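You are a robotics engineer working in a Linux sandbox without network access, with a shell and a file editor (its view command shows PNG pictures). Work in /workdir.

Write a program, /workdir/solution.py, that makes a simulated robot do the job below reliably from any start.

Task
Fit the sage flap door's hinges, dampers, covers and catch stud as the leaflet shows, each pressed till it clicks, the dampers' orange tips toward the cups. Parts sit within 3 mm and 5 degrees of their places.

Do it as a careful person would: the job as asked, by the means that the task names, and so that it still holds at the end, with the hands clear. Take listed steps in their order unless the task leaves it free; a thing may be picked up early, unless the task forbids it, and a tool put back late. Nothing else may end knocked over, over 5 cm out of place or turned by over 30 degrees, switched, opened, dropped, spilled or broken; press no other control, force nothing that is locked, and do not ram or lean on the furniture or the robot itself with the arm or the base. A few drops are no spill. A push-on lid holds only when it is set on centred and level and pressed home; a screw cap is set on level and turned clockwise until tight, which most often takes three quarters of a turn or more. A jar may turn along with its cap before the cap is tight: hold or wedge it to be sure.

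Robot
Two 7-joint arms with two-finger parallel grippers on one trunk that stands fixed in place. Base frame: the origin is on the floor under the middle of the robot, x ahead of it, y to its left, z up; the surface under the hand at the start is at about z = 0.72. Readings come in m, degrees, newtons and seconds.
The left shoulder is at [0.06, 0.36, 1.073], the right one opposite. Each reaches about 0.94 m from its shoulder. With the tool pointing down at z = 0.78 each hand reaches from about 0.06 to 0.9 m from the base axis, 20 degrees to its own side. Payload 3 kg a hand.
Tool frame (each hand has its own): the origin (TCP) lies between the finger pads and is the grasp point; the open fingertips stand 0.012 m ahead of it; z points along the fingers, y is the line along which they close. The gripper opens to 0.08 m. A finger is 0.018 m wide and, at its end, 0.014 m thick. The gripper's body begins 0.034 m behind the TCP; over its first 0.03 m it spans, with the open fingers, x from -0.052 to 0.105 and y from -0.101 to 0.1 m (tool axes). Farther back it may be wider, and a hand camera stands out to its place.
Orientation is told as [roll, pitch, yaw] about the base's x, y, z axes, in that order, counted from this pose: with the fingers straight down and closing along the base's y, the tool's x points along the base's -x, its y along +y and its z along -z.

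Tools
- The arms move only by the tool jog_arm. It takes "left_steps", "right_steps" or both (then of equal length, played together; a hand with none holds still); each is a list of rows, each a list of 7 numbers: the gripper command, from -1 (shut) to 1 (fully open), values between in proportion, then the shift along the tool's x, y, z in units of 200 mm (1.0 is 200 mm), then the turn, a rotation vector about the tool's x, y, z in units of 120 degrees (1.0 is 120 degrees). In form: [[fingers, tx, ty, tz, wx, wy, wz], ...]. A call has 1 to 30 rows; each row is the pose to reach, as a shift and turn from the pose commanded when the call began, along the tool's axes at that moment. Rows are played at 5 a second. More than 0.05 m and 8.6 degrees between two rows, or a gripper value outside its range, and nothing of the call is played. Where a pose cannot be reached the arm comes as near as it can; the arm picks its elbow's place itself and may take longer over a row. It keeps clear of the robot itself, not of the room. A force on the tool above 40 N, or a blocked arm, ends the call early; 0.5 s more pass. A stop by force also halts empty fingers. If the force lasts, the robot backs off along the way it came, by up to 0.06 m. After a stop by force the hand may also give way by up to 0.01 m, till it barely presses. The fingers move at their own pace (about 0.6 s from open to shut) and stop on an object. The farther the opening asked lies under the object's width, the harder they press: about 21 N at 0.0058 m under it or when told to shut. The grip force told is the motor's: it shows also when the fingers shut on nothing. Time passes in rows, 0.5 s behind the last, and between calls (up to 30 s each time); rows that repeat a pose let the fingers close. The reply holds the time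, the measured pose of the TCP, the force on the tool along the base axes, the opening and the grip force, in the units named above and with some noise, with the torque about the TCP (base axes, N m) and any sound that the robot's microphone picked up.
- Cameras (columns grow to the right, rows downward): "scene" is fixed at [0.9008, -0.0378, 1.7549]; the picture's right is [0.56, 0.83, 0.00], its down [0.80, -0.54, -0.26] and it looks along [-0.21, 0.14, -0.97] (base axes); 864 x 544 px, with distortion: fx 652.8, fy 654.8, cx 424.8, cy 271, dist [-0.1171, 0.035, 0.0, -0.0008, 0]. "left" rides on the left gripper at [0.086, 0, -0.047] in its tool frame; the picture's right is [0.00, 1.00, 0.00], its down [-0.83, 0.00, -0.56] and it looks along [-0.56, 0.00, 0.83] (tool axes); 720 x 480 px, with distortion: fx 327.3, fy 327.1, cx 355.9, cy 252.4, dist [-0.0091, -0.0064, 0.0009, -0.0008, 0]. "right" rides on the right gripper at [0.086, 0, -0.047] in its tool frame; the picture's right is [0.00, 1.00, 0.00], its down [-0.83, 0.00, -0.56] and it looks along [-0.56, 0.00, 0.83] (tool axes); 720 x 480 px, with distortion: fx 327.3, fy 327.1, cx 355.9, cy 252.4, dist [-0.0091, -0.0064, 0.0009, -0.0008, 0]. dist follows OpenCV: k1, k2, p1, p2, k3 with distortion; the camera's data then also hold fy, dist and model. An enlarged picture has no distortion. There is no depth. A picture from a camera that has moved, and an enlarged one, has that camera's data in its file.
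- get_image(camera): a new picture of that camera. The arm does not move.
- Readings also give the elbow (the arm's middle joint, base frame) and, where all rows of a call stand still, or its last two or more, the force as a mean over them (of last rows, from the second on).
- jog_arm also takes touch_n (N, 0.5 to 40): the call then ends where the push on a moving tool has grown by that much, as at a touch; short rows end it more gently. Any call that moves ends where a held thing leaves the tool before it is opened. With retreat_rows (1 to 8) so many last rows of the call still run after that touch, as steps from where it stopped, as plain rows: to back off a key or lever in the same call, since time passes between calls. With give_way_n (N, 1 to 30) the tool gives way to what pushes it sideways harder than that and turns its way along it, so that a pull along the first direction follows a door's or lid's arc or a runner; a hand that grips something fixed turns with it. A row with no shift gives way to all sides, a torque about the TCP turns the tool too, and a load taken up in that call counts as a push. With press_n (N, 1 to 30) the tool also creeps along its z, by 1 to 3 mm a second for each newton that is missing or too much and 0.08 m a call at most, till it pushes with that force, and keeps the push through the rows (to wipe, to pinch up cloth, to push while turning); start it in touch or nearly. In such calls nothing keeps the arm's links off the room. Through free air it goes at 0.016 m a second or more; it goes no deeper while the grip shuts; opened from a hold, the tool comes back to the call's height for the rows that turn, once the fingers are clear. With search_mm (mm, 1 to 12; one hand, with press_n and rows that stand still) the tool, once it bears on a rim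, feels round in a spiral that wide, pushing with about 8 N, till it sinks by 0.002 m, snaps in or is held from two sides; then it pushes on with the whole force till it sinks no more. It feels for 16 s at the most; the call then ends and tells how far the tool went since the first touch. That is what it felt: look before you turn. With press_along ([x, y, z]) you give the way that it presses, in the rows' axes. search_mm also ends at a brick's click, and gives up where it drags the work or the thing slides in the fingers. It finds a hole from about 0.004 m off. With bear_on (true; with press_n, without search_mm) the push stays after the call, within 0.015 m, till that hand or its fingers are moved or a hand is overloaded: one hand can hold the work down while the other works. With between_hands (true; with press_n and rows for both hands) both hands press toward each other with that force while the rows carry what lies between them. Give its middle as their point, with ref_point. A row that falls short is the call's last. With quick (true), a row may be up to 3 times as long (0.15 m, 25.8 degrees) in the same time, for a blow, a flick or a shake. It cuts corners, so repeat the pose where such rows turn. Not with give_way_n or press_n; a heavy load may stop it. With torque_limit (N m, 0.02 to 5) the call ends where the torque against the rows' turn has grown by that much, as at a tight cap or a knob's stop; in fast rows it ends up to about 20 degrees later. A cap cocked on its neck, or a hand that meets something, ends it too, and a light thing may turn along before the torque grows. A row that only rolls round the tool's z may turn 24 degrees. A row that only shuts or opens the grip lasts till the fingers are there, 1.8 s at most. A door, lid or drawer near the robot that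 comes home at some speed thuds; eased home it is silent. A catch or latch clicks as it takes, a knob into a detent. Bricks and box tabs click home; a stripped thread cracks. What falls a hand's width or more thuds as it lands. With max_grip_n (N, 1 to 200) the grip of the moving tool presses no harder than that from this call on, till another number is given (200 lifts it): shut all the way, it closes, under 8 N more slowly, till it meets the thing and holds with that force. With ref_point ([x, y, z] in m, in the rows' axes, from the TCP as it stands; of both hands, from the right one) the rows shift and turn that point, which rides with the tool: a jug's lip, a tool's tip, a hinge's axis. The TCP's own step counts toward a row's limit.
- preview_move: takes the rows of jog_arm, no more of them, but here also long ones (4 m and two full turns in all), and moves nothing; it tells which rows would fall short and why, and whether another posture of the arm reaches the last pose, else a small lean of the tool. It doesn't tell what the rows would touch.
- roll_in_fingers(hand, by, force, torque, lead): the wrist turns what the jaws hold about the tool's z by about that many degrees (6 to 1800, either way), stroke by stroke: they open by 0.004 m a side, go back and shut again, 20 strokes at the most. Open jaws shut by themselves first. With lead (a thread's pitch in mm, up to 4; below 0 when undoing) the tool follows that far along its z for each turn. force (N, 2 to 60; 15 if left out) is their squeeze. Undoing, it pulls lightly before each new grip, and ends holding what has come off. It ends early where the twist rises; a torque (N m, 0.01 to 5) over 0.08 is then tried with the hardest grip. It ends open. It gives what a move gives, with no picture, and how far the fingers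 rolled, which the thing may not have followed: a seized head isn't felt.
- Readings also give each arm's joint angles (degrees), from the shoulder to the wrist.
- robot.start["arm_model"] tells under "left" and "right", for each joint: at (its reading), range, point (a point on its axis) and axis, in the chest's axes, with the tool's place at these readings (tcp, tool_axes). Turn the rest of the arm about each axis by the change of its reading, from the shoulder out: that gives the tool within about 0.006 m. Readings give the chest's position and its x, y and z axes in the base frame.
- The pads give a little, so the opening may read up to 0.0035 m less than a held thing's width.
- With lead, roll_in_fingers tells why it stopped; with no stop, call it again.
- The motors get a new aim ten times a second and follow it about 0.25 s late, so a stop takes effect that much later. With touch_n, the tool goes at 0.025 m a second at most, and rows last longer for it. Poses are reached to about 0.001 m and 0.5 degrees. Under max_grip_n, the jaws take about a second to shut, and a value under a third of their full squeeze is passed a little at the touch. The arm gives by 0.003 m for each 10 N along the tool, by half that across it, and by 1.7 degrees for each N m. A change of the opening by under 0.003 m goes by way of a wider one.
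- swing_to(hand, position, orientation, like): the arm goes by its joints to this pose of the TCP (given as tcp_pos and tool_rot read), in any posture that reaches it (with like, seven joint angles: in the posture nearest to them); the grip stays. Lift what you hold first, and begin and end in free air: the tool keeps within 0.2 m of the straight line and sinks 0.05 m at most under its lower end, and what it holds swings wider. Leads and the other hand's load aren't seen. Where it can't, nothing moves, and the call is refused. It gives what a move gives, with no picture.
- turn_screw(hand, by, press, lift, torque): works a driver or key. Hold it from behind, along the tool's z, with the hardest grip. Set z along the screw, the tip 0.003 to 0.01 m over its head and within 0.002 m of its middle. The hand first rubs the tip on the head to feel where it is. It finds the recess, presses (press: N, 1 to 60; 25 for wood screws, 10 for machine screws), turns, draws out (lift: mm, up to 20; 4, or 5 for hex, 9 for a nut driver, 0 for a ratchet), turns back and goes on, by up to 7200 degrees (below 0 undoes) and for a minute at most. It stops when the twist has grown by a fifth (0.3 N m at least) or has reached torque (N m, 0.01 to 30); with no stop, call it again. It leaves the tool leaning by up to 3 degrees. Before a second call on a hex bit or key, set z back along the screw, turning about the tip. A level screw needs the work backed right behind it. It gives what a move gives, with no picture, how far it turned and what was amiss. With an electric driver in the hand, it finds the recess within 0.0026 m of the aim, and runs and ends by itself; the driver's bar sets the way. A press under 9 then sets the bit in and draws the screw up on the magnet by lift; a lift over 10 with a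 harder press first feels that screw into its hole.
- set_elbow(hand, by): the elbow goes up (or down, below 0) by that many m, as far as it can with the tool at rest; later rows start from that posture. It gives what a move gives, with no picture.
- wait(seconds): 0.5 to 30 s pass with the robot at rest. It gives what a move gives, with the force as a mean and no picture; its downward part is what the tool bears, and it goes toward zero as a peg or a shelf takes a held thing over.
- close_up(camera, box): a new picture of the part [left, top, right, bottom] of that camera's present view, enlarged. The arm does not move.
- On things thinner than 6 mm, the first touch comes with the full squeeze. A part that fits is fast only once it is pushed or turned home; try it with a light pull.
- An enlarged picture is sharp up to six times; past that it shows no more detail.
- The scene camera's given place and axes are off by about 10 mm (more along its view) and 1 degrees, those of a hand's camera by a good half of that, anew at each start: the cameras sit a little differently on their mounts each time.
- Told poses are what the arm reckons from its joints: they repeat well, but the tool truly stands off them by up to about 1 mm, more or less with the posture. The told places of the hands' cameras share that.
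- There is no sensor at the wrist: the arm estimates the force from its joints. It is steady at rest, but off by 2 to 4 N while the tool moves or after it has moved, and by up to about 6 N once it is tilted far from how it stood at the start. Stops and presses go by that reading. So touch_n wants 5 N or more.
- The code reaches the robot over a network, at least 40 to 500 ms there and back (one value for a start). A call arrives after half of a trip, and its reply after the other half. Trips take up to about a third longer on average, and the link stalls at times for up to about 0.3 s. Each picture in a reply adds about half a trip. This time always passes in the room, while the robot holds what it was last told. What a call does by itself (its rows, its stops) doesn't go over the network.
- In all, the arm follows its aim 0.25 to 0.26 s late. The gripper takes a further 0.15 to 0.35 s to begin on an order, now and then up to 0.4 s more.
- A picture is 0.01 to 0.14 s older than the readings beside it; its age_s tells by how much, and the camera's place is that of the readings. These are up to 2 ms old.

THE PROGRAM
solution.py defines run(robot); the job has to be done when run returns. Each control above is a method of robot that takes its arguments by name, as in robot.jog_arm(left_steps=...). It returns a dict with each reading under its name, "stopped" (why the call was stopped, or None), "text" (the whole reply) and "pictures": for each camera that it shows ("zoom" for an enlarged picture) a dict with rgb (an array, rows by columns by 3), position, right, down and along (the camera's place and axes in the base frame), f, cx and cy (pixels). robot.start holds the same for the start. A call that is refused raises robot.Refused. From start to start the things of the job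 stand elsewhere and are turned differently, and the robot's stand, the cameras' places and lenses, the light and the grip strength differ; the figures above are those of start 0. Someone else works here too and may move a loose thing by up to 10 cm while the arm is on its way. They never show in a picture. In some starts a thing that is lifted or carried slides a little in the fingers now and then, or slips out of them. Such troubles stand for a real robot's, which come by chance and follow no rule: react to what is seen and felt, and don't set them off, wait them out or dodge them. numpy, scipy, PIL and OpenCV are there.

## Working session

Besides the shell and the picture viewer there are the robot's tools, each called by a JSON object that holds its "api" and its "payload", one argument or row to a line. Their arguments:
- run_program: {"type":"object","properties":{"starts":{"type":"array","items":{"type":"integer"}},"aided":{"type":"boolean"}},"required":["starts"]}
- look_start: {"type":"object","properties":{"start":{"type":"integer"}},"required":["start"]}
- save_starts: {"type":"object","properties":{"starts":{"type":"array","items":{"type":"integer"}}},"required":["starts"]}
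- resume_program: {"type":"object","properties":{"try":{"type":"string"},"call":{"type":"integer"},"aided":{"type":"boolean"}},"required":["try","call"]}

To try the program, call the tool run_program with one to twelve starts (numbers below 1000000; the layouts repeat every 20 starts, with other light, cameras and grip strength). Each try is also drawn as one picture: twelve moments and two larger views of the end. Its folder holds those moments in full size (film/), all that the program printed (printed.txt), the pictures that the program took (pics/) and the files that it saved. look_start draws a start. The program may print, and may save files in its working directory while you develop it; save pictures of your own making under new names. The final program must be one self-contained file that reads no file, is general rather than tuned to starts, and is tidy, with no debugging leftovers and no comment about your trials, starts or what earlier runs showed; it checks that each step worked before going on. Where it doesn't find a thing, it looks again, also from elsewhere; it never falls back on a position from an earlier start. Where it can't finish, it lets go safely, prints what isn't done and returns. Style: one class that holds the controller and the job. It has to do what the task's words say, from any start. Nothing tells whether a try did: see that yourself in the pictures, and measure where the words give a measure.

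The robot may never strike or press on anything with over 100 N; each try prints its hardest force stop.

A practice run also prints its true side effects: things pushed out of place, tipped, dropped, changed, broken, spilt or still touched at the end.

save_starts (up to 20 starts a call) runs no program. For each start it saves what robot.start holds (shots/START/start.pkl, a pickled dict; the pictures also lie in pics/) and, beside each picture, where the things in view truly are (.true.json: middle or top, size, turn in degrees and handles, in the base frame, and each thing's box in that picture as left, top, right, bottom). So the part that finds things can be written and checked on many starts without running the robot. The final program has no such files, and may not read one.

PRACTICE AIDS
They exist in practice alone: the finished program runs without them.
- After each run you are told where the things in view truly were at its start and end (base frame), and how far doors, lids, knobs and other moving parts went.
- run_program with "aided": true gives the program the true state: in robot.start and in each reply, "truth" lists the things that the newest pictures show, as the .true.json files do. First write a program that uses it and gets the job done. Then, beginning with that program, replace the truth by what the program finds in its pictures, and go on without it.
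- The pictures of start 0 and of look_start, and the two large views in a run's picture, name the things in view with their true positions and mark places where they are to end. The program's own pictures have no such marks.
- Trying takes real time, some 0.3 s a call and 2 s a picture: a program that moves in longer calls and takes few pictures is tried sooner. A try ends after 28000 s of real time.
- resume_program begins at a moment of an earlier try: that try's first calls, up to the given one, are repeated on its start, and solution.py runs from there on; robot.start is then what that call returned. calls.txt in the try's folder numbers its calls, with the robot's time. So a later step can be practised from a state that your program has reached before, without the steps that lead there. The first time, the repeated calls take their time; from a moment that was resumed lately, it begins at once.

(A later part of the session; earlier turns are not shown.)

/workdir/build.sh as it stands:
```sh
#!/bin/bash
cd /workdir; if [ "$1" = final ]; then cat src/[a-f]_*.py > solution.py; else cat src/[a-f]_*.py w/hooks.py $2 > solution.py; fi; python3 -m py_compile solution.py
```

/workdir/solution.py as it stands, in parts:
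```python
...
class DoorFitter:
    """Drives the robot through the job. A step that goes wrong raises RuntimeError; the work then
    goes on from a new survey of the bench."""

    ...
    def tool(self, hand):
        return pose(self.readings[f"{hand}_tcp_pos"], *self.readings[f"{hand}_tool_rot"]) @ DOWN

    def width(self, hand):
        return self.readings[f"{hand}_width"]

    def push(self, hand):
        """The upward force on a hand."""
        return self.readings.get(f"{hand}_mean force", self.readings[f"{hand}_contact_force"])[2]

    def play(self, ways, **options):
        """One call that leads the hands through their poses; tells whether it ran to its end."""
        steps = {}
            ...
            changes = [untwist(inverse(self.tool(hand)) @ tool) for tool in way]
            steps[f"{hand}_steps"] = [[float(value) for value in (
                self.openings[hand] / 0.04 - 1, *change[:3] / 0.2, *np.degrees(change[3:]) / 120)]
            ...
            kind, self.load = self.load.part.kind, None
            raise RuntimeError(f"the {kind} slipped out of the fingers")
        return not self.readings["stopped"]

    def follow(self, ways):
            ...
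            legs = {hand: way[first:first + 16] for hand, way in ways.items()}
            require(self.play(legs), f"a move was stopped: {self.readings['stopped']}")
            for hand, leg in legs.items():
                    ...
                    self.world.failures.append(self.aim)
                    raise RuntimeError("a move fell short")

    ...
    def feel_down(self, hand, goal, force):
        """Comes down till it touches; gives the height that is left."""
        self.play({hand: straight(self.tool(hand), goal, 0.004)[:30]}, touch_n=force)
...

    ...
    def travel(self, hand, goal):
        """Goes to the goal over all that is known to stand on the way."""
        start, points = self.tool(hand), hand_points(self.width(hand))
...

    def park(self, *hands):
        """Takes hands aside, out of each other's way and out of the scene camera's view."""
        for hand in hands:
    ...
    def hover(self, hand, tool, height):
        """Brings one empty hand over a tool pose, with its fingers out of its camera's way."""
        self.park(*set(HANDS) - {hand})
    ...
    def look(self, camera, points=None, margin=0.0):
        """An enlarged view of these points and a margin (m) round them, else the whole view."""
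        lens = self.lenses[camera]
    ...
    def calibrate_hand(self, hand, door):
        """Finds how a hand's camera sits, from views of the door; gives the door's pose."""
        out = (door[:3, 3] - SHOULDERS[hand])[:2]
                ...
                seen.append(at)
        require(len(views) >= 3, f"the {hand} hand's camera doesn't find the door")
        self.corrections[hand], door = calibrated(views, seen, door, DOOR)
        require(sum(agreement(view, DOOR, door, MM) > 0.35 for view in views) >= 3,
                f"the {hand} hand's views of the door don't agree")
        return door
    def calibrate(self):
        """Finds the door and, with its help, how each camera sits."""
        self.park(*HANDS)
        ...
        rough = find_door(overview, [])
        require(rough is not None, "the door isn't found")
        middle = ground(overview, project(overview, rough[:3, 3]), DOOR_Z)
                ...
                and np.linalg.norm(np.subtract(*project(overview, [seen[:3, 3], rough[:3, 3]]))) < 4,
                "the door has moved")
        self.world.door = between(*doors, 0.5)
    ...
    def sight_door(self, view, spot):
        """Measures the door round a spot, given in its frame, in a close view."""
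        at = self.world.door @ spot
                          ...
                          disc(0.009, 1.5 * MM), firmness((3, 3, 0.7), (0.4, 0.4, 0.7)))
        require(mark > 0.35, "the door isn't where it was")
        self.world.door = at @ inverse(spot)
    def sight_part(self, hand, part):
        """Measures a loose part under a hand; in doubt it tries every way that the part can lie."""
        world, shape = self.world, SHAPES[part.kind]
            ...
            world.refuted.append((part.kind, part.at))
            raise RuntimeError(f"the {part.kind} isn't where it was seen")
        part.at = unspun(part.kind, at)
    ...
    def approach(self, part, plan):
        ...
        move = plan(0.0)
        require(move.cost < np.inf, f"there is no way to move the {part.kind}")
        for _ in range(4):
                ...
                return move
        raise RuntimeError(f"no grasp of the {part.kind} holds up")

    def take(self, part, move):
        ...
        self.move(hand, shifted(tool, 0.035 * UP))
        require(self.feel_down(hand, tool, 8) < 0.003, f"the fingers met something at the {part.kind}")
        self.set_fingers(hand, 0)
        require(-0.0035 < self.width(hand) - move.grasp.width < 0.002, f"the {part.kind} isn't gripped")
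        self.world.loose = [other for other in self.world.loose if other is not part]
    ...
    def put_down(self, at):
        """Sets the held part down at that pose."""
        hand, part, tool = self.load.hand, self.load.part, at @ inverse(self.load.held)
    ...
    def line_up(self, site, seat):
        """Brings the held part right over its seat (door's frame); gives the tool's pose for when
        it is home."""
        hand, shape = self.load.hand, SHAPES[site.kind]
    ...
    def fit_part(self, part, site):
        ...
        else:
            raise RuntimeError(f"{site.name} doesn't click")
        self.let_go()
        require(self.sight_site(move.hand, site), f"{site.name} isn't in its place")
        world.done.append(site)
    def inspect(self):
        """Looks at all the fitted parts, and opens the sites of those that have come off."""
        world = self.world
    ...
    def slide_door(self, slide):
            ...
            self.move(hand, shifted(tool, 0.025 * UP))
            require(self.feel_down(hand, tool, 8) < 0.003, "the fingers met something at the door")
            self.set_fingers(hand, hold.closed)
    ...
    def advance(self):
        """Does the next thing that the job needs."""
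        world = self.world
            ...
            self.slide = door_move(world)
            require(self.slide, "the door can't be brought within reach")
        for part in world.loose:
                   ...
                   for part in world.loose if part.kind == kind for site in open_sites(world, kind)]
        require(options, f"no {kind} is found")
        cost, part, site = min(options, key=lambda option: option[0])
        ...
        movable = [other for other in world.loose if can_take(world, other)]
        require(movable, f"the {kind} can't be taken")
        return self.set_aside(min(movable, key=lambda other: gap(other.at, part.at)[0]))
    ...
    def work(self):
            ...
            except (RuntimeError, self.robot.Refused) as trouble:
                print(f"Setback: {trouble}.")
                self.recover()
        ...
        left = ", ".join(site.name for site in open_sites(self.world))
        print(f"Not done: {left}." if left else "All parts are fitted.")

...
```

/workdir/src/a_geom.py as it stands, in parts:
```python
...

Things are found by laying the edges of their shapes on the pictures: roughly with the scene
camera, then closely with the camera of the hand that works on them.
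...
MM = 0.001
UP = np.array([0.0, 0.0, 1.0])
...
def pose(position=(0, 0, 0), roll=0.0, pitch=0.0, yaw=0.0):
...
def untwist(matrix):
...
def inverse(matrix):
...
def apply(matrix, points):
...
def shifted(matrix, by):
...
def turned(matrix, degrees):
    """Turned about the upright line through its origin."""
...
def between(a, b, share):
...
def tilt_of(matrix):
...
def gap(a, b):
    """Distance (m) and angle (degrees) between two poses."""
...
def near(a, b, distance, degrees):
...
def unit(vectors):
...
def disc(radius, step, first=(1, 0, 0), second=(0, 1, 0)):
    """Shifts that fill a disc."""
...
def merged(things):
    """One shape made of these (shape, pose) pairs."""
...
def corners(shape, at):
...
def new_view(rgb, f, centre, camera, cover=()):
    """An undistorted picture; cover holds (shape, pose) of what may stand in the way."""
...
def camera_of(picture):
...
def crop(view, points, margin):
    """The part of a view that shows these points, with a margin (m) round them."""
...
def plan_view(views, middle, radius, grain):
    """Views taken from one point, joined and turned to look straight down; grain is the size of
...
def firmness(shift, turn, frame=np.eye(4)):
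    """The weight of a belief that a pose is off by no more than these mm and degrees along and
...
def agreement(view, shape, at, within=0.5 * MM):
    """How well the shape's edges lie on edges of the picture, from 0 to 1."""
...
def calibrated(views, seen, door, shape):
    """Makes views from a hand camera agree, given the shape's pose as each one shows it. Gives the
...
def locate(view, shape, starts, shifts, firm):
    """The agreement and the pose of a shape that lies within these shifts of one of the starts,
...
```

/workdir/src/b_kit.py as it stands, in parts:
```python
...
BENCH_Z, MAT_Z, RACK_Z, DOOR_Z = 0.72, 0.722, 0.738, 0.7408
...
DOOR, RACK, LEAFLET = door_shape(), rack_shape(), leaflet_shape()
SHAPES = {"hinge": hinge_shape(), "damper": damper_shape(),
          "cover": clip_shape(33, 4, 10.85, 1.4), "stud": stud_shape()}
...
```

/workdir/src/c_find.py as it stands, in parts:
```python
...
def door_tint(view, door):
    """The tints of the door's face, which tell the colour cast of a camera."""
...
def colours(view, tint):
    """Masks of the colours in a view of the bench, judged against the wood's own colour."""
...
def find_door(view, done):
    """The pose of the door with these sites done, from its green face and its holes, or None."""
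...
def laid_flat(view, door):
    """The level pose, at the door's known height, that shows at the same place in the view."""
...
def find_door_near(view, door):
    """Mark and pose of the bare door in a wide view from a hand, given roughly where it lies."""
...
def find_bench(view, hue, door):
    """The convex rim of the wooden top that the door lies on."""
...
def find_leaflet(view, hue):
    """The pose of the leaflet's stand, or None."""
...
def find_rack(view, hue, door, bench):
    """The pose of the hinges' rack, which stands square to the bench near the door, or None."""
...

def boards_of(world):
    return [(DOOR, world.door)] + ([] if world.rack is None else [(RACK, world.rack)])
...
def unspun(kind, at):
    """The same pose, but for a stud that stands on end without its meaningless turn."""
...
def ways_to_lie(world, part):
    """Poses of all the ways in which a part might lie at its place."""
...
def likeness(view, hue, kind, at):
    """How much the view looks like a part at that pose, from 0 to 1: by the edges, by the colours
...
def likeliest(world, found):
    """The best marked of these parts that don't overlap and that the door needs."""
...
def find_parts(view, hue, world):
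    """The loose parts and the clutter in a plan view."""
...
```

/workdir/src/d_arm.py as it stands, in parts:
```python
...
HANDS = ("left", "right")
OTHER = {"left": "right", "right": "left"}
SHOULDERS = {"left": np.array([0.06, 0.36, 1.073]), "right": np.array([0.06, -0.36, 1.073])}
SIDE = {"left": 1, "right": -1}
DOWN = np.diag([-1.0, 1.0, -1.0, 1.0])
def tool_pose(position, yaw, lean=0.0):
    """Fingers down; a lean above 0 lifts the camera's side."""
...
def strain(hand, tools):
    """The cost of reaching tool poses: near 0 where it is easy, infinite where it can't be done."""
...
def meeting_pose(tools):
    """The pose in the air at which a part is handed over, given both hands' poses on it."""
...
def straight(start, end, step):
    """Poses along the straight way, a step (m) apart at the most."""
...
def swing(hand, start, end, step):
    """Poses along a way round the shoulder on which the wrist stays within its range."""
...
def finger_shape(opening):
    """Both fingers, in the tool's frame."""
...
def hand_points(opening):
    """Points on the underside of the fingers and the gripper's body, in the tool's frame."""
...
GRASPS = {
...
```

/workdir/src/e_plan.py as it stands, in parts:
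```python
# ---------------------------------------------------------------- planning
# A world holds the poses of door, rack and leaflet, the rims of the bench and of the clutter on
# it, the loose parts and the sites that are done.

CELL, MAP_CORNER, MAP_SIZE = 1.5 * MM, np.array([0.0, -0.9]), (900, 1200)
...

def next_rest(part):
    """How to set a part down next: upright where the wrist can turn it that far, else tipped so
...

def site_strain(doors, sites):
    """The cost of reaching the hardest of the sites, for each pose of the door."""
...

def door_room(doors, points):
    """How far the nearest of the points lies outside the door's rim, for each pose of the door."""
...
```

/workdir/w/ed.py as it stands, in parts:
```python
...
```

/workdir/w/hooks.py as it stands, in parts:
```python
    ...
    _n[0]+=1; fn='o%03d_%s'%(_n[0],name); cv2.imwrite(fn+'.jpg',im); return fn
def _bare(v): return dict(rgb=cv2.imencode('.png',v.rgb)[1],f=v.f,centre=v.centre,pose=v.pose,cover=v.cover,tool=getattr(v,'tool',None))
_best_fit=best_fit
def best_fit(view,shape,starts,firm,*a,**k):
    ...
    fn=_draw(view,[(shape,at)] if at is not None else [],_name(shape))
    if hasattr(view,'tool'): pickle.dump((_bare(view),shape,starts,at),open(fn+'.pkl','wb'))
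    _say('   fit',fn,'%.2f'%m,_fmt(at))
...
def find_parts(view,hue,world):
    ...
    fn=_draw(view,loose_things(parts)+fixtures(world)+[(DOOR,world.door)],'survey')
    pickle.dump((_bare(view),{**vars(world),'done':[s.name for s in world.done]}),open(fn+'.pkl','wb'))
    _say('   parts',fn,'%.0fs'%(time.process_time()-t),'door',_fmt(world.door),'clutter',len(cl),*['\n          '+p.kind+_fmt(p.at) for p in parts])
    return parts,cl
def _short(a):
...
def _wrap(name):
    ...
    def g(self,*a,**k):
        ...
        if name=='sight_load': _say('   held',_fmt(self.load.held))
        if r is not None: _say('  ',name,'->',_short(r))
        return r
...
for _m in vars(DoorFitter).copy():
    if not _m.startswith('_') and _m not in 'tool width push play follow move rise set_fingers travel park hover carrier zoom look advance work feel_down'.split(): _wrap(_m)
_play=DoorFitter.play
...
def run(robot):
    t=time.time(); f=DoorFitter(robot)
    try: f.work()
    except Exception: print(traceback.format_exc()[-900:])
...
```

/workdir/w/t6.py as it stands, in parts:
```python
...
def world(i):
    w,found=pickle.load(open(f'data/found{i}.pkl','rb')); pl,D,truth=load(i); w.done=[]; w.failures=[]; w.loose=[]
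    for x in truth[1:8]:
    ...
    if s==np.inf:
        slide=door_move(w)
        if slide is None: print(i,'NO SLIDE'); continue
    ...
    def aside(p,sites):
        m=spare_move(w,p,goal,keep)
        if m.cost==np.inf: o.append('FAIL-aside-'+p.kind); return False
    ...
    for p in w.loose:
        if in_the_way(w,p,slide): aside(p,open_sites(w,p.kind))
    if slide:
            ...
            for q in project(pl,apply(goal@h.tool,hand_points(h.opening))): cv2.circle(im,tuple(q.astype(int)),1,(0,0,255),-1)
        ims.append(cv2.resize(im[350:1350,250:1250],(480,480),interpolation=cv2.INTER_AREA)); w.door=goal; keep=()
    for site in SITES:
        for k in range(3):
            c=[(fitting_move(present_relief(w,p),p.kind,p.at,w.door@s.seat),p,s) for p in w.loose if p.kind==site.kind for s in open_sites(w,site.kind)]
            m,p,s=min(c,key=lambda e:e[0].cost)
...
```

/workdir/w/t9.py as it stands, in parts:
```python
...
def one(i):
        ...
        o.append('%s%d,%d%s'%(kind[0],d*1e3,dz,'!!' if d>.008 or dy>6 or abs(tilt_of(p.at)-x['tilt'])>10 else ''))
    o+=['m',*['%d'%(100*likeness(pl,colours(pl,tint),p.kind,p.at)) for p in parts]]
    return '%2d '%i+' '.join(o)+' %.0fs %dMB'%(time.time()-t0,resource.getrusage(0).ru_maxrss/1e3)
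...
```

```bash
cd /workdir; cat > src/f_job.py <<'E'


# ---------------------------------------------------------------- the controller and the job

CAMERAS = ("scene", *HANDS)
BACK = pose(-0.06 * UP)


def require(condition, trouble):
    if not condition:
        raise RuntimeError(trouble)


class DoorFitter:
    """Drives the robot through the job. A step that goes wrong raises RuntimeError; the work then
    goes on from a new survey of the bench."""

    def __init__(self, robot):
        self.robot, self.readings = robot, robot.start
        self.troubles = (RuntimeError, ValueError, IndexError, cv2.error, robot.Refused)
        self.lenses = robot.start["pictures"]
        self.mounts = {name: inverse(self.carrier(name)) @ camera_of(self.lenses[name])
                       for name in CAMERAS}
        self.corrections = {name: np.eye(4) for name in CAMERAS}
        self.openings = {hand: 0.08 for hand in HANDS}
        self.sounds = collections.Counter()
        self.load, self.aim = None, ("left", self.tool("left"))
        self.world = SimpleNamespace(door=None, rack=None, leaflet=None, bench=None, clutter=[],
                                     loose=[], done=[], slide=None, refuted=[], failures=[])

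    # ------------------------------------------------------------ moving

    def tool(self, hand):
        return pose(self.readings[f"{hand}_tcp_pos"], *self.readings[f"{hand}_tool_rot"]) @ DOWN

    def width(self, hand):
        return self.readings[f"{hand}_width"]

    def push(self, hand):
        """The upward force on a hand."""
        return self.readings.get(f"{hand}_mean force", self.readings[f"{hand}_contact_force"])[2]

    def play(self, ways, **options):
        """One call that leads the hands through their poses; tells whether it ran to its end."""
        steps = {}
        for hand, way in ways.items():
            changes = [untwist(inverse(self.tool(hand)) @ tool) for tool in way]
            steps[f"{hand}_steps"] = [[float(value) for value in (
                self.openings[hand] / 0.04 - 1, *change[:3] / 0.2, *np.degrees(change[3:]) / 120)]
                for change in changes]
        self.readings = self.robot.jog_arm(**steps, **options)
        heard = [line for line in self.readings["text"].splitlines() if line.startswith("heard")]
        self.sounds.update(sound for line in heard for sound in ("snap", "pop") if sound in line)
        if self.load and self.width(self.load.hand) < self.load.grasp.width - 0.005:
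            kind, self.load = self.load.part.kind, None
            raise RuntimeError(f"the {kind} slipped out of the fingers")
        return not self.readings["stopped"]

    def follow(self, hand, way):
        """Leads a hand along a way through free air, and lets it settle."""
        for leg in np.array_split(way + way[-1:], len(way) // 16 + 1):
            require(self.play({hand: leg}), f"a move was stopped: {self.readings['stopped']}")
            if not near(self.tool(hand), leg[-1], 0.008, 1.5):
                self.play({hand: straight(self.tool(hand), leg[-1], 0.02)[:16]})
            require(near(self.tool(hand), leg[-1], 0.008, 1.5), "a move fell short")

    def move(self, hand, goal, step=0.02):
        self.follow(hand, straight(self.tool(hand), goal, step))

    def rise(self, hand, by):
        self.move(hand, shifted(self.tool(hand), by * UP), 0.012)

    def feel_down(self, hand, goal, force):
        """Comes down till it touches; gives the height that is left."""
        self.play({hand: straight(self.tool(hand), goal, 0.004)[:30]}, touch_n=force)
        return self.tool(hand)[2, 3] - goal[2, 3]

    def set_fingers(self, hand, opening):
        self.openings[hand] = opening
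        self.play({hand: [self.tool(hand)] * 3})

    def travel(self, hand, goal):
        """Goes to the goal over all that is known to stand on the way."""
        start, points = self.tool(hand), hand_points(self.width(hand))
        level = min(0.95, max(start[2, 3], goal[2, 3]))
        if self.world.bench is not None:
            if self.load and self.load.hand == hand:
                points = np.vstack([points, corners(self.load.shape, self.load.held)])
            heights = present_relief(self.world).wide
            level = max([level] + [tool[2, 3] + 0.012 - headroom(heights, apply(tool, points))
                                   for tool in swing(hand, start, goal, 0.008)])
        self.aim = hand, goal
        ends = [shifted(tool, max(0, level - tool[2, 3]) * UP) for tool in (start, goal)]
        if ends[0][2, 3] > start[2, 3] + 0.003:
            self.move(hand, ends[0])
        self.follow(hand, swing(hand, self.tool(hand), ends[1], 0.04))
        if ends[1][2, 3] > goal[2, 3] + MM:
            self.move(hand, goal)

    def park(self, *hands):
        """Takes hands aside, out of each other's way and out of the scene camera's view."""
        for hand in hands:
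            place = tool_pose((0.25, 0.72 * SIDE[hand], 1.05), 45 * SIDE[hand])
            if not near(self.tool(hand), place, 0.02, 5):
                self.travel(hand, place)

    def hover(self, hand, tool, height):
        """Brings one empty hand over a tool pose, with its fingers out of its camera's way."""
        self.park(OTHER[hand])
        self.openings[hand] = 0.06
        self.travel(hand, shifted(tool, height * UP))

    def stand_back(self, camera):
        """Gives a camera a free view of the bench from high above."""
        if camera in HANDS:
            self.hover(camera, tool_pose((0.5, 0.15 * SIDE[camera], 1.2), 180, 25), 0)
        else:
            self.park(*HANDS)

    # ------------------------------------------------------------ looking

    def carrier(self, camera):
        return self.tool(camera) if camera in HANDS else np.eye(4)

    def view_of(self, camera, picture):
        cover = [(finger_shape(self.width(camera)), self.tool(camera))] if camera in HANDS else []
        return new_view(picture["rgb"], picture["f"], (picture["cx"], picture["cy"]),
                        self.carrier(camera) @ self.mounts[camera] @ self.corrections[camera], cover)

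    def zoom(self, camera, box):
        reply = self.robot.close_up(camera=camera, box=[int(value) for value in box])
        return self.view_of(camera, reply["pictures"]["zoom"])

    def look(self, camera, points=None, margin=0.0):
        """An enlarged view of these points and a margin (m) round them, else the whole view."""
        whole = self.view_of(camera, self.lenses[camera])
        part = whole if points is None else crop(whole, points, margin)
        corner = np.rint(whole.centre - part.centre)
        return self.zoom(camera, [*corner, *(corner + part.size)])

    def plans(self, camera):
        """A coarse and a fine plan view of the bench round the door, joined from enlarged views."""
        self.stand_back(camera)
        height, width = self.lenses[camera]["rgb"].shape[:2]
        tile = [width / 3, (0.72 if camera in HANDS else 1) * height / 3]
        views = [self.zoom(camera, np.multiply([i, k, i + 1, k + 1], tile * 2))
                 for i in range(3) for k in range(3)]
        middle = np.r_[self.world.door[:2, 3], BENCH_Z]
        return [plan_view(views, middle, 0.56, grain) for grain in (1.4 * MM, 0.7 * MM)]

    def calibrate_hand(self, hand, door):
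        """Finds how a hand's camera sits, from views of the door; gives the door's pose."""
        out = (door[:3, 3] - SHOULDERS[hand])[:2]
        spot = [*(SHOULDERS[hand][:2] + unit(out) * min(np.linalg.norm(out), 0.68)), DOOR_Z]
        bearing, views, seen = np.degrees(np.arctan2(out[1], out[0])), [], []
        for turn, lean in ((85, 0), (0, -12), (-90, 10), (-175, 12)):
            self.hover(hand, tool_pose(spot, bearing + SIDE[hand] * turn, lean), 0.15)
            view = self.look(hand)
            mark, at = find_door_near(view, door)
            if mark > 0.4:
                views.append(view)
                seen.append(at)
        require(len(views) >= 3, f"the {hand} hand's camera doesn't find the door")
        self.corrections[hand], door = calibrated(views, seen, door, DOOR)
        require(sum(agreement(view, DOOR, door, MM) > 0.35 for view in views) >= 3,
                f"the {hand} hand's views of the door don't agree")
        return door

    def calibrate(self):
        """Finds the door and, with its help, how each camera sits."""
        self.corrections = {name: np.eye(4) for name in CAMERAS}
        for camera in CAMERAS:
            self.stand_back(camera)
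            view = self.look(camera)
            door = find_door(view, [])
            if door is not None:
                break
        require(door is not None, "the door isn't found")
        door = laid_flat(view, door)
        left = self.calibrate_hand("left", door)
        self.stand_back("scene")
        view = self.look("scene", corners(DOOR, left), 0.07)
        seen = find_door(view, [])
        right = self.calibrate_hand("right", door)
        require(near(left, right, 0.008, 2), "the door has moved")
        self.world.door = between(left, right, 0.5)
        if seen is not None:
            self.corrections["scene"] = (inverse(view.pose) @ self.world.door @ inverse(seen)
                                         @ view.pose)

    def survey(self):
        """Finds the door and all that lies round it. What one camera doesn't show clearly is sought
        with the next."""
        world, door, found = self.world, None, []
        for camera in CAMERAS:
            coarse, fine = self.plans(camera)
            if door is None:
                door = find_door(fine, world.done)
                if door is None:
                    continue
                world.door, world.slide, world.clutter = laid_flat(fine, door), None, []
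            tint = door_tint(fine, world.door)
            find_fixtures(coarse, colours(coarse, tint), world)
            parts, clutter = find_parts(fine, colours(fine, tint), world)
            found += parts
            world.loose, world.clutter = likeliest(world, found), world.clutter or clutter
            if sum(part.mark > 0.3 for part in world.loose) == len(open_sites(world)):
                break
        require(door is not None, "the door isn't found")

    def sight_door(self, view, spot):
        """Measures the door round a spot, given in its frame, in a close view."""
        mark, at = locate(view, merged(door_with(inverse(spot), self.world.done)),
                          [self.world.door @ spot], disc(0.009, 1.5 * MM),
                          firmness((3, 3, 0.7), (0.4, 0.4, 0.7)))
        require(mark > 0.35, "the door isn't where it was")
        self.world.door = at @ inverse(spot)

    def sight_part(self, hand, part):
        """Measures a loose part under a hand; in doubt it tries every way that the part can lie."""
        world, shape = self.world, SHAPES[part.kind]
        view = self.look(hand, corners(shape, part.at), 0.02)
        view.cover += fixtures(world) + door_with(world.door, world.done)
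        shifts, firm = disc(0.012, 1.5 * MM), firmness((3, 3, 2), (2, 2, 4))
        mark, at = locate(view, shape, [turned(part.at, turn) for turn in (0, -6, 6)], shifts, firm)
        if mark < 0.48 or part.kind == "stud":
            mark, at = locate(view, shape, [at] + ways_to_lie(world, part), shifts, firm)
        if mark < 0.42:
            world.refuted.append((part.kind, part.at))
            raise RuntimeError(f"the {part.kind} isn't where it was seen")
        part.at = unspun(part.kind, at)

    def sight_load(self, more=np.zeros((0, 3))):
        """Measures how the held part sits in the fingers, in a view that shows more points too."""
        load, tool = self.load, self.tool(self.load.hand)
        view = self.look(load.hand, np.vstack([corners(load.shape, tool @ load.held), more]), 0.012)
        starts = [tool @ pose(pitch=slip) @ load.held for slip in (0, -6, 6, -12, 12, -18, 18)]
        mark, at = locate(view, load.shape, starts, disc(0.009, 1.5 * MM, *tool[:3, [0, 2]].T),
                          firmness((3, 1.2, 3), (1.5, 5, 1.5), tool))
        require(mark > 0.35, f"the {load.part.kind} isn't seen in the fingers")
        load.held = inverse(tool) @ at
        view.cover.append((load.shape, at))
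        return view

    def sits_home(self, hand, site):
        """Whether the part at a site under a hand sits in its place."""
        world, shape, seat = self.world, SHAPES[site.kind], self.world.door @ site.seat
        view = self.look(hand, corners(shape, seat), 0.015)
        view.cover += door_with(world.door, [other for other in world.done if other is not site])
        mark, at = best_fit(view, shape, [seat, shifted(seat, 4 * MM * UP)],
                            firmness((2, 2, 2), (2, 2, 2)))
        return mark > 0.3 and near(seat, at, 0.003, 5)

    # ------------------------------------------------------------ handling parts

    def approach(self, part, plan):
        """Brings a hand over a part and measures it. Gives the move that plan makes of the costs
        of taking it, or None if the closer look rules that out."""
        move = plan(taking_now(self.world, part))
        require(move.cost < np.inf, f"there is no way to move the {part.kind}")
        for _ in range(4):
            hand = move.hand
            self.hover(hand, part.at @ move.grasp.tool, 0.05)
            self.sight_part(hand, part)
            taking = taking_now(self.world, part)
            taking[move.index] -= 0.6
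            move = plan(taking)
            if move.cost == np.inf:
                return None
            over = shifted(part.at @ move.grasp.tool, 0.05 * UP)
            if move.hand == hand and near(self.tool(hand), over, 0.025, 25):
                return move
        raise RuntimeError(f"no grasp of the {part.kind} holds up")

    def grip(self, part, move, at):
        """Shuts the fingers on a part that is at that pose."""
        self.set_fingers(move.hand, 0)
        require(-0.0035 < self.width(move.hand) - move.grasp.width < 0.002,
                f"the {part.kind} isn't gripped")
        self.load = SimpleNamespace(hand=move.hand, part=part, shape=SHAPES[part.kind],
                                    grasp=move.grasp, held=inverse(self.tool(move.hand)) @ at)

    def take(self, part, move):
        hand, tool = move.hand, part.at @ move.grasp.tool
        self.openings[hand] = move.grasp.opening
        self.move(hand, shifted(tool, 0.035 * UP))
        require(self.feel_down(hand, tool, 8) < 0.003,
                f"the fingers met something at the {part.kind}")
        self.grip(part, move, part.at)
        self.world.loose = [other for other in self.world.loose if other is not part]
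        self.rise(hand, 0.025)

    def let_go(self):
        load, self.load = self.load, None
        self.set_fingers(load.hand, load.grasp.opening)
        self.rise(load.hand, 0.04)

    def hand_room(self, tool):
        """How far the loaded hand could sink from that pose before it touches anything."""
        return headroom(present_relief(self.world).narrow,
                        apply(tool, hand_points(self.load.grasp.width)))

    def put_down(self, at):
        """Sets the held part down at that pose."""
        load = self.load
        self.travel(load.hand, shifted(at @ inverse(load.grasp.tool) @ load.grasp.tool
                                       @ load.grasp.tool, 0.025 * UP))
        with contextlib.suppress(RuntimeError):
            self.sight_load()
        tool = at @ inverse(load.held)
        tool = shifted(tool, max(0, -self.hand_room(tool)) * UP)
        self.move(load.hand, shifted(tool, 0.015 * UP))
        self.feel_down(load.hand, shifted(tool, -0.002 * UP), 6)
        load.part.at, load.part.set_aside = at, True
        self.world.loose.append(load.part)
        self.let_go()

    def hand_over(self):
        """Passes a part that is held from below to the other hand, which takes it from above.
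        Gives that hand's move to a free spot."""
        load = self.load
        move = spare_move(self.world, load.part, taking_over(load.part.kind, load.hand, load.grasp))
        require(move.cost < np.inf, f"there is no free spot for the {load.part.kind}")
        at = meeting_pose({load.hand: load.grasp.tool, move.hand: move.grasp.tool})
        self.travel(load.hand, at @ inverse(load.held))
        with contextlib.suppress(RuntimeError):
            self.sight_load()
        at = self.tool(load.hand) @ load.held
        self.openings[move.hand] = move.grasp.opening
        self.travel(move.hand, at @ move.grasp.tool @ BACK)
        self.move(move.hand, at @ move.grasp.tool, 0.008)
        self.grip(load.part, move, at)
        load.part.at = move.target
        self.back_off(load.hand)
        self.park(load.hand)
        return move

    def back_off(self, hand):
        """Opens a hand a little and draws it back along its fingers."""
        self.set_fingers(hand, min(0.08, self.width(hand) + 0.01))
        self.move(hand, self.tool(hand) @ BACK, 0.012)

    def set_aside(self, part):
        """Moves a part to a free spot on the door, and rights it as far as one move can."""
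        def plan(taking):
            if tilt_of(part.at) > 150:
                return lifting_move(self.world, part, taking)
            return spare_move(self.world, part, taking)

        move = self.approach(part, plan)
        if move:
            self.take(part, move)
            if tilt_of(part.at) > 150:
                move = self.hand_over()
            self.put_down(move.target)
            if tilt_of(move.target) > 25:
                self.survey()

    def line_up(self, seat):
        """Brings the held part right over its seat (door's frame); gives the tool's pose for when
        it is home."""
        world, load = self.world, self.load
        home = world.door @ seat @ inverse(load.held)
        for height in (0.035, 0.022, 0.022, 0.022):
            self.travel(load.hand, shifted(home, height * UP))
            self.sight_door(self.sight_load(apply(world.door @ seat, disc(0.032, 0.008))), seat)
            expected, home = home, world.door @ seat @ inverse(load.held)
            require(self.hand_room(home) > -1.5 * MM,
                    f"the {load.part.kind} has shifted too far in the fingers")
            if height < 0.03 and near(expected, home, 2 * MM, 4):
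                break
        self.move(load.hand, shifted(home, 0.016 * UP))
        return home

    def press_home(self, home):
        """Presses the held part down till it clicks; tells whether it did. A part that is caught
        on a rim first feels round for its way in."""
        hand, clicks, rest = self.load.hand, self.sounds["snap"], self.push(self.load.hand)
        self.feel_down(hand, shifted(home, -0.002 * UP), 7)
        for force in (10, 16, 24):
            tool = self.tool(hand)
            caught = tool[2, 3] > home[2, 3] + 0.005
            if self.sounds["snap"] > clicks or caught and force > 16:
                break
            search = dict(search_mm=3) if caught and force == 16 else {}
            self.play({hand: [tool] * 6}, press_n=force, press_along=(-tool[2, :3]).tolist(), **search)
        ease = np.clip((self.push(hand) - rest - 2) * 0.5 * MM, 0, 0.012)
        self.play({hand: [shifted(self.tool(hand), ease * UP)]})
        return self.sounds["snap"] > clicks

    def fit_part(self, part, site):
        world = self.world
        move = self.approach(part, lambda taking: fitting_move(
            present_relief(world, part), part.kind, taking, part.at, world.door @ site.seat))
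        if not move:
            return
        self.take(part, move)
        seat = inverse(world.door) @ move.target
        for _ in range(3):
            if self.press_home(self.line_up(seat)):
                break
            self.rise(move.hand, 0.025)
        else:
            raise RuntimeError(f"{site.name} doesn't click")
        self.let_go()
        require(self.sits_home(move.hand, site), f"{site.name} isn't in its place")
        world.done.append(site)

    def slide_door(self):
        """Slides the door with both hands, as planned."""
        world, slide = self.world, self.world.slide
        self.park(*HANDS)
        for hand, hold in slide.holds.items():
            self.openings[hand] = 0.06
            self.travel(hand, shifted(world.door @ hold.tool, 0.06 * UP))
            spot = pose([*hold.tool[:2, 3], 0])
            self.sight_door(self.look(hand, apply(world.door @ spot, disc(0.06, 0.02))), spot)
            tool = world.door @ hold.tool
            self.openings[hand] = hold.opening
            self.move(hand, shifted(tool, 0.025 * UP))
            require(self.feel_down(hand, tool, 8) < 0.003, "the fingers met something at the door")
            self.set_fingers(hand, hold.closed)
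        way = door_way(world.door, slide.goal)[1:31] @ inverse(world.door)
        self.play({hand: way @ self.tool(hand) for hand in HANDS})
        for hand, hold in slide.holds.items():
            self.set_fingers(hand, hold.opening)
        for hand in HANDS:
            self.rise(hand, 0.05)
        world.door = slide.goal
        self.survey()

    def inspect(self):
        """Looks at all the fitted parts, and opens the sites of those that have come off."""
        world = self.world
        for site in world.done[::-1]:
            tools, costs = site_reach(world.door, site)
            hand, grasp = np.unravel_index(costs.argmin(), costs.shape)
            self.hover(HANDS[hand], tools[grasp], 0.045)
            around = apply(world.door @ site.seat, disc(0.05, 0.01))
            self.sight_door(self.look(HANDS[hand], around), site.seat)
            if not self.sits_home(HANDS[hand], site):
                world.done = [other for other in world.done if other is not site]
        self.sounds["pop"] = 0
        self.survey()

    # ------------------------------------------------------------ the job

    def advance(self):
        """Does the next thing that the job needs."""
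        world = self.world
        if not world.slide and site_strain(world.door, open_sites(world)) == np.inf:
            world.slide = door_move(world)
            require(world.slide, "the door can't be brought within reach")
        movable = [part for part in world.loose if taking_now(world, part).min() < np.inf]
        for part in movable:
            if not part.set_aside and in_the_way(world, part):
                return self.set_aside(part)
        if world.slide:
            return self.slide_door()
        kind = open_sites(world)[0].kind
        options = [(fitting_move(present_relief(world, part), kind, taking_now(world, part), part.at,
                                 world.door @ site.seat).cost, part, site)
                   for part in world.loose if part.kind == kind for site in open_sites(world, kind)]
        require(options, f"no {kind} is found")
        cost, part, site = min(options, key=lambda option: option[0])
        if cost < np.inf:
            return self.fit_part(part, site)
        movable = [other for other in movable if not other.set_aside]
        require(movable, f"the {kind} can't be taken")
        return self.set_aside(min(movable, key=lambda other: gap(other.at, part.at)[0]))

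    def recover(self):
        """Gets the empty hands clear and puts back what is held."""
        self.world.failures.append(self.aim)
        for hand in HANDS:
            with contextlib.suppress(*self.troubles):
                if self.tool(hand)[2, 3] < 1.03 and not (self.load and self.load.hand == hand):
                    self.back_off(hand)
        if self.load:
            with contextlib.suppress(*self.troubles):
                self.park(OTHER[self.load.hand])
                self.put_down(self.load.part.at)
        if self.load:
            with contextlib.suppress(*self.troubles):
                self.feel_down(self.load.hand, shifted(self.tool(self.load.hand), -0.11 * UP), 6)
                self.let_go()

    def work(self):
        for _ in range(14):
            try:
                if self.world.door is None:
                    self.calibrate()
                self.survey()
                for _ in range(30):
                    if self.sounds["pop"]:
                        self.inspect()
                    if open_sites(self.world):
                        self.advance()
            except self.troubles as trouble:
                print(f"Setback: {trouble}.")
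                self.recover()
            if not open_sites(self.world):
                break
        with contextlib.suppress(*self.troubles):
            self.park(*HANDS)
        left = ", ".join(site.name for site in open_sites(self.world))
        print(f"Not done: {left}." if left else "All parts are fitted.")


def run(robot):
    DoorFitter(robot).work()
E
python3 - <<'E'
import sys; sys.path.insert(0,'w')
from ed import *
sub('src/f_job.py','''shifted(at @ inverse(load.grasp.tool) @ load.grasp.tool
                                       @ load.grasp.tool, 0.025 * UP))''','shifted(at @ load.grasp.tool, 0.03 * UP))')
f='src/e_plan.py'
sub(f,'''def next_rest(part):''','''def lifting_move(world, part, taking):
    """The cheapest way to take a part that lies on its back."""
    from_below = only(taking, part.kind, lambda grasp: grasp.tool[2, 2] > 0.99)
    return best_move(present_relief(world, part), part.kind, from_below, part.at, [part.at])


def taking_over(kind, giver, held):
    """The costs of taking a part from above, crosswise to the fingers of the hand that holds it."""
    costs = np.array([[np.inf if hand == giver else grasp.cost for grasp in GRASPS[kind]]
                      for hand in HANDS])
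    return only(costs, kind, lambda grasp: grasp.tool[2, 2] < -0.99
                and abs(grasp.tool[:3, 1] @ held.tool[:3, 1]) < 0.1)


def next_rest(part):''')
cut(f,'def site_strain(','def door_room(','''def site_reach(doors, site):
    """The tool's poses for fitting a site and each hand's costs for them, for poses of the door."""
    grasps = [grasp for grasp in GRASPS[site.kind] if grasp.fits and grasp.cost <= 0.5]
    tools = [doors @ (site.seat @ grasp.tool) for grasp in grasps]
    return tools, np.array([[grasp.cost + strain(hand, tool) for grasp, tool in zip(grasps, tools)]
                            for hand in HANDS])


def site_strain(doors, sites):
    """The cost of reaching the hardest of the sites, for each pose of the door."""
    return np.max([site_reach(doors, site)[1].min((0, 1)) for site in sites], axis=0)


''')
sub(f,'''# A world holds the poses of door, rack and leaflet, the rims of the bench and of the clutter on
# it, the loose parts and the sites that are done.''','''# A world holds the poses of door, rack and leaflet, the rims of the bench and of the clutter on
# it, the loose parts, the sites that are done, the door's planned slide, the sightings that a close
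# look refuted and the tool poses at which something failed.''')
sub('src/c_find.py','''def boards_of(''','''def find_fixtures(view, hue, world):
    """Adds to the world what it still lacks of the bench, the leaflet and the rack."""
    if world.bench is None:
        world.bench = find_bench(view, hue, world.door)
    if world.leaflet is None:
        world.leaflet = find_leaflet(view, hue)
    if world.rack is None:
        world.rack = find_rack(view, hue, world.door, world.bench)


def boards_of(''')
f='w/hooks.py'
sub(f,"if hasattr(view,'tool'): pickle","if len(view.cover): pickle","tool=getattr(v,'tool',None)","tool=v.cover[0][1] if v.cover else None",
"*['\\n          '+p.kind+_fmt(p.at) for p in parts]","*['\\n          '+p.kind+_fmt(p.at)+' %.2f'%p.mark for p in parts]",
"'tool width push play","'view_of hand_room plans stand_back grip tool width push play",
"        if r is not None: _say(","        if r is not None and name!='sight_load': _say(",
"    t=time.time(); f=DoorFitter(robot)\n","    t=time.time(); f=DoorFitter(robot); f.troubles=(RuntimeError,robot.Refused)\n",
"{**vars(world),'done'","{**vars(world),'slide':None,'done'")
sub('w/t6.py',"w.done=[]; w.failures=[];","w.done=[]; w.slide=None; w.failures=[];","slide=door_move(w)","slide=w.slide=door_move(w)",
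"m=spare_move(w,p,goal,keep)","m=spare_move(w,p,taking_now(w,p))","in_the_way(w,p,slide)","in_the_way(w,p)","w.door=goal; keep=()","w.door=goal; w.slide=None",
"p.kind,p.at,w.door@s.seat)","p.kind,taking_now(w,p),p.at,w.door@s.seat)")
sub('w/t9.py',"'%d'%(100*likeness(pl,colours(pl,tint),p.kind,p.at))","'%d'%(100*p.mark)")
E
./build.sh; export OMP_NUM_THREADS=1 OPENBLAS_NUM_THREADS=1; timeout 560 python3 w/t9.py $(seq 0 19) 2>&1 | cut -c1-150
```

```text
 0 door 0.0 0.1 L R h0,0 d0,1 c0,1 h0,0 d0,1 c0,1 s1,1 m 49 45 66 62 61 53 51 21s 316MB
 1 door 0.6 0.2 L R h1,0 d1,1 c1,1 h1,0 d1,1 c1,0 s1,1 m 56 53 60 57 57 54 51 19s 313MB
 2 door 0.3 0.2 L R h0,2 d0,1 c0,1 h0,0 d0,1 c0,0 s0,0 m 50 49 60 58 57 54 42 24s 313MB
 3 door 0.1 0.1 L R h1,0 d2,1 c1,1 h1,0 d1,1 c0,1 s1,1 m 51 51 63 60 60 57 56 20s 322MB
 4 door 0.2 0.3 L R h1,1 d0,1 c0,1 h0,0 d0,1 c0,1 s0,1 m 50 49 62 62 61 55 55 25s 322MB
 5 door 1.3 0.8 L R h1,2 d2,1 c3,1 h1,0 d1,1 c3,1 s2,1 m 64 52 64 63 62 59 46 26s 313MB
 6 door 0.5 0.1 L R h0,0 d0,1 c0,1 h0,1 d0,1 c0,1 s0,1 m 52 52 64 55 55 54 45 21s 323MB
 7 door 0.0 0.1 L R h0,0 d2,1 c0,1 h0,0 d0,1 c0,1 s0,1 m 45 44 60 57 56 55 52 20s 313MB
 8 door 0.1 0.3 L R h0,-1 d0,1 c0,1 h0,0 d0,1 c0,1 s0,1 m 51 50 66 61 61 61 60 19s 323MB
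 9 door 0.1 0.8 L R h1,-1 d1,1 c2,1 h2,1 d1,1 c1,1 s1,0 m 51 44 63 57 55 54 45 19s 313MB
10 door 2.5 0.5 L R h2,0 d2,1 c4,0 h2,-3 d1,1 c2,1 s3,0 m 49 43 69 62 62 58 56 21s 323MB
11 door 0.5 0.4 L R h1,0 d2,1 c1,0 h1,0 d2,1 c0,1 s1,1 m 48 46 67 61 61 60 52 20s 313MB
12 door 0.1 0.1 L R h1,0 d1,1 c1,1 h0,0 d1,1 c0,1 s1,-1 m 48 48 62 61 60 59 54 19s 323MB
13 door 0.0 0.0 L R h0,0 d1,1 c0,1 h1,1 d0,1 c0,1 s1,0 m 55 49 68 60 59 56 54 23s 313MB
14 door 0.5 0.3 L R h0,0 d0,1 c0,1 h1,0 d0,1 c0,0 s0,0 m 46 45 60 54 54 52 49 25s 323MB
15 door 0.3 0.5 L R h0,0 d0,1 c0,1 h0,0 d0,1 c1,1 s1,1 m 50 46 69 61 59 58 54 21s 313MB
16 door 0.2 0.2 L R h1,2 d0,1 c0,1 h0,0 d0,1 c1,1 s0,0 m 51 50 63 59 57 53 50 20s 323MB
17 door 0.2 0.2 L R h0,0 d1,1 c1,1 h0,0 d0,1 c0,1 s1,1 m 51 45 57 52 50 50 37 15s 313MB
18 door 0.4 0.2 L R h1,0 d1,1 c1,1 h0,0 d1,1 c0,1 s1,0 m 43 43 59 57 56 48 45 27s 313MB
19 door 0.0 0.1 L R h0,0 d0,1 c0,1 h0,0 d1,1 c0,1 s1,0 m 50 49 66 57 54 52 51 21s 323MB
```

```bash
cd /workdir; export OMP_NUM_THREADS=1 OPENBLAS_NUM_THREADS=1; (timeout 500 python3 w/t6.py 0 1 2 3 4 5 6 7 8 9 > w/o1.txt 2>&1 &  timeout 500 python3 w/t6.py 10 11 12 13 14 15 16 17 18 19 > w/o2.txt 2>&1; wait); cat w/o1.txt w/o2.txt | sed "s/{'l':(-115,86),'r':(173,-83)}//"
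```

```text
0 inf slide(-9,-50,-27) aside-cR h1L0:0.6 h2R20:1.2 d1L0:0.7 d2R20:1.2 c1L0:0.7 c2R20:1.8 sdL0:0.5 5s
1 0.3 h1L0:0.4 h2R0:0.5 d2R0:0.5 d1L0:0.8 c1L0:0.6 c2R10:0.7 sdL0:0.4 1s
2 inf slide(-23,-21,-24) h1L0:0.6 h2R20:1.2 d2R10:1.1 d1R20:1.3 c1L0:0.6 c2R20:1.4 sdR0:0.5 4s
3 1.7 h1L0:0.4 h2R20:1.2 d1L0:0.6 aside-dL* d2R20:1.2 c1L0:0.7 c2R20:2.8 sdR0:0.5 3s
4 1.7 h1L0:0.4 h2R20:1.3 d1L0:0.6 d2L10:2.1 c1L0:0.6 c2R20:2.0 sdR0:0.5 1s
5 inf slide(-24,-71,-24) h1L10:1.0 h2R10:1.1 d1L10:1.2 aside-dR* d2R10:1.1 c1L20:1.6 c2R20:1.6 sdL10:0.9 6s
6 0.3 h2L0:0.6 h1R0:2.5 d2R0:0.5 d1R10:1.0 c2R0:0.5 c1R10:0.8 sdL0:0.6 1s
7 inf slide(-10,-34,-27) aside-cL aside-dR aside-cR h1L0:0.5 h2R20:1.2 d1L0:0.6 d2R10:2.7 c1L0:0.6 c2R20:1.7 sdL0:0.6 11s
8 1.2 h1L0:0.4 h2L20:1.0 d1L0:0.8 d2L0:3.9 c1L0:0.6 c2L20:1.7 sdL0:0.5 1s
9 0.3 h2R0:0.5 h1L0:0.7 d2R0:0.4 d1R0:0.7 c2R0:0.4 c1R0:0.6 sdR0:0.4 1s
10 1.0 h2L0:0.8 h1R0:1.0 d2R0:0.6 d1R10:3.3 c2R0:0.5 c1R20:2.1 sdR20:1.2 1s
11 inf slide(-18,-107,-28) aside-cL aside-cR h1L0:0.6 h2R10:0.9 d1L0:0.7 d2R10:1.3 c1L10:1.0 c2R20:1.1 sdR20:1.1 7s
12 0.3 aside-cL h2L0:0.7 h1L0:0.8 d2L0:0.7 d1L0:3.0 c2L0:0.5 c1R0:1.8 sdL0:0.5 4s
13 1.6 h1L0:0.4 h2L10:2.9 d1L0:0.9 d2L20:3.2 c1L0:0.6 aside-cR c2L20:2.0 sdL0:0.5 3s
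14 1.5 h1L0:0.4 h2R20:1.3 d1R10:1.1 aside-dL* d2R20:1.3 c1L0:0.5 c2L10:2.1 sdR0:0.5 3s
15 0.8 h1L0:0.4 h2R0:0.8 d1L0:0.6 d2R0:1.0 c1R10:0.8 c2R20:1.2 sdL0:0.5 1s
16 inf slide(-8,-23,-15) h1L0:0.6 h2R20:1.3 d1L0:0.7 d2R10:1.9 c1L0:0.7 c2R10:1.8 sdR0:0.5 4s
17 0.2 h2L0:0.5 h1R0:1.0 d1R0:0.5 d2L0:0.7 c1R0:0.4 c2L0:0.6 sdL10:0.8 1s
18 inf slide(-16,-96,-28) aside-dL h1L0:0.5 h2R20:1.2 d1L0:0.6 d2R0:2.6 c1L0:0.7 c2R20:1.5 sdL0:1.8 7s
19 1.6 h1L0:0.4 h2R20:1.3 d1L0:0.6 d2R10:1.5 c1L0:0.6 c2R20:1.8 sdR0:0.5 1s
```

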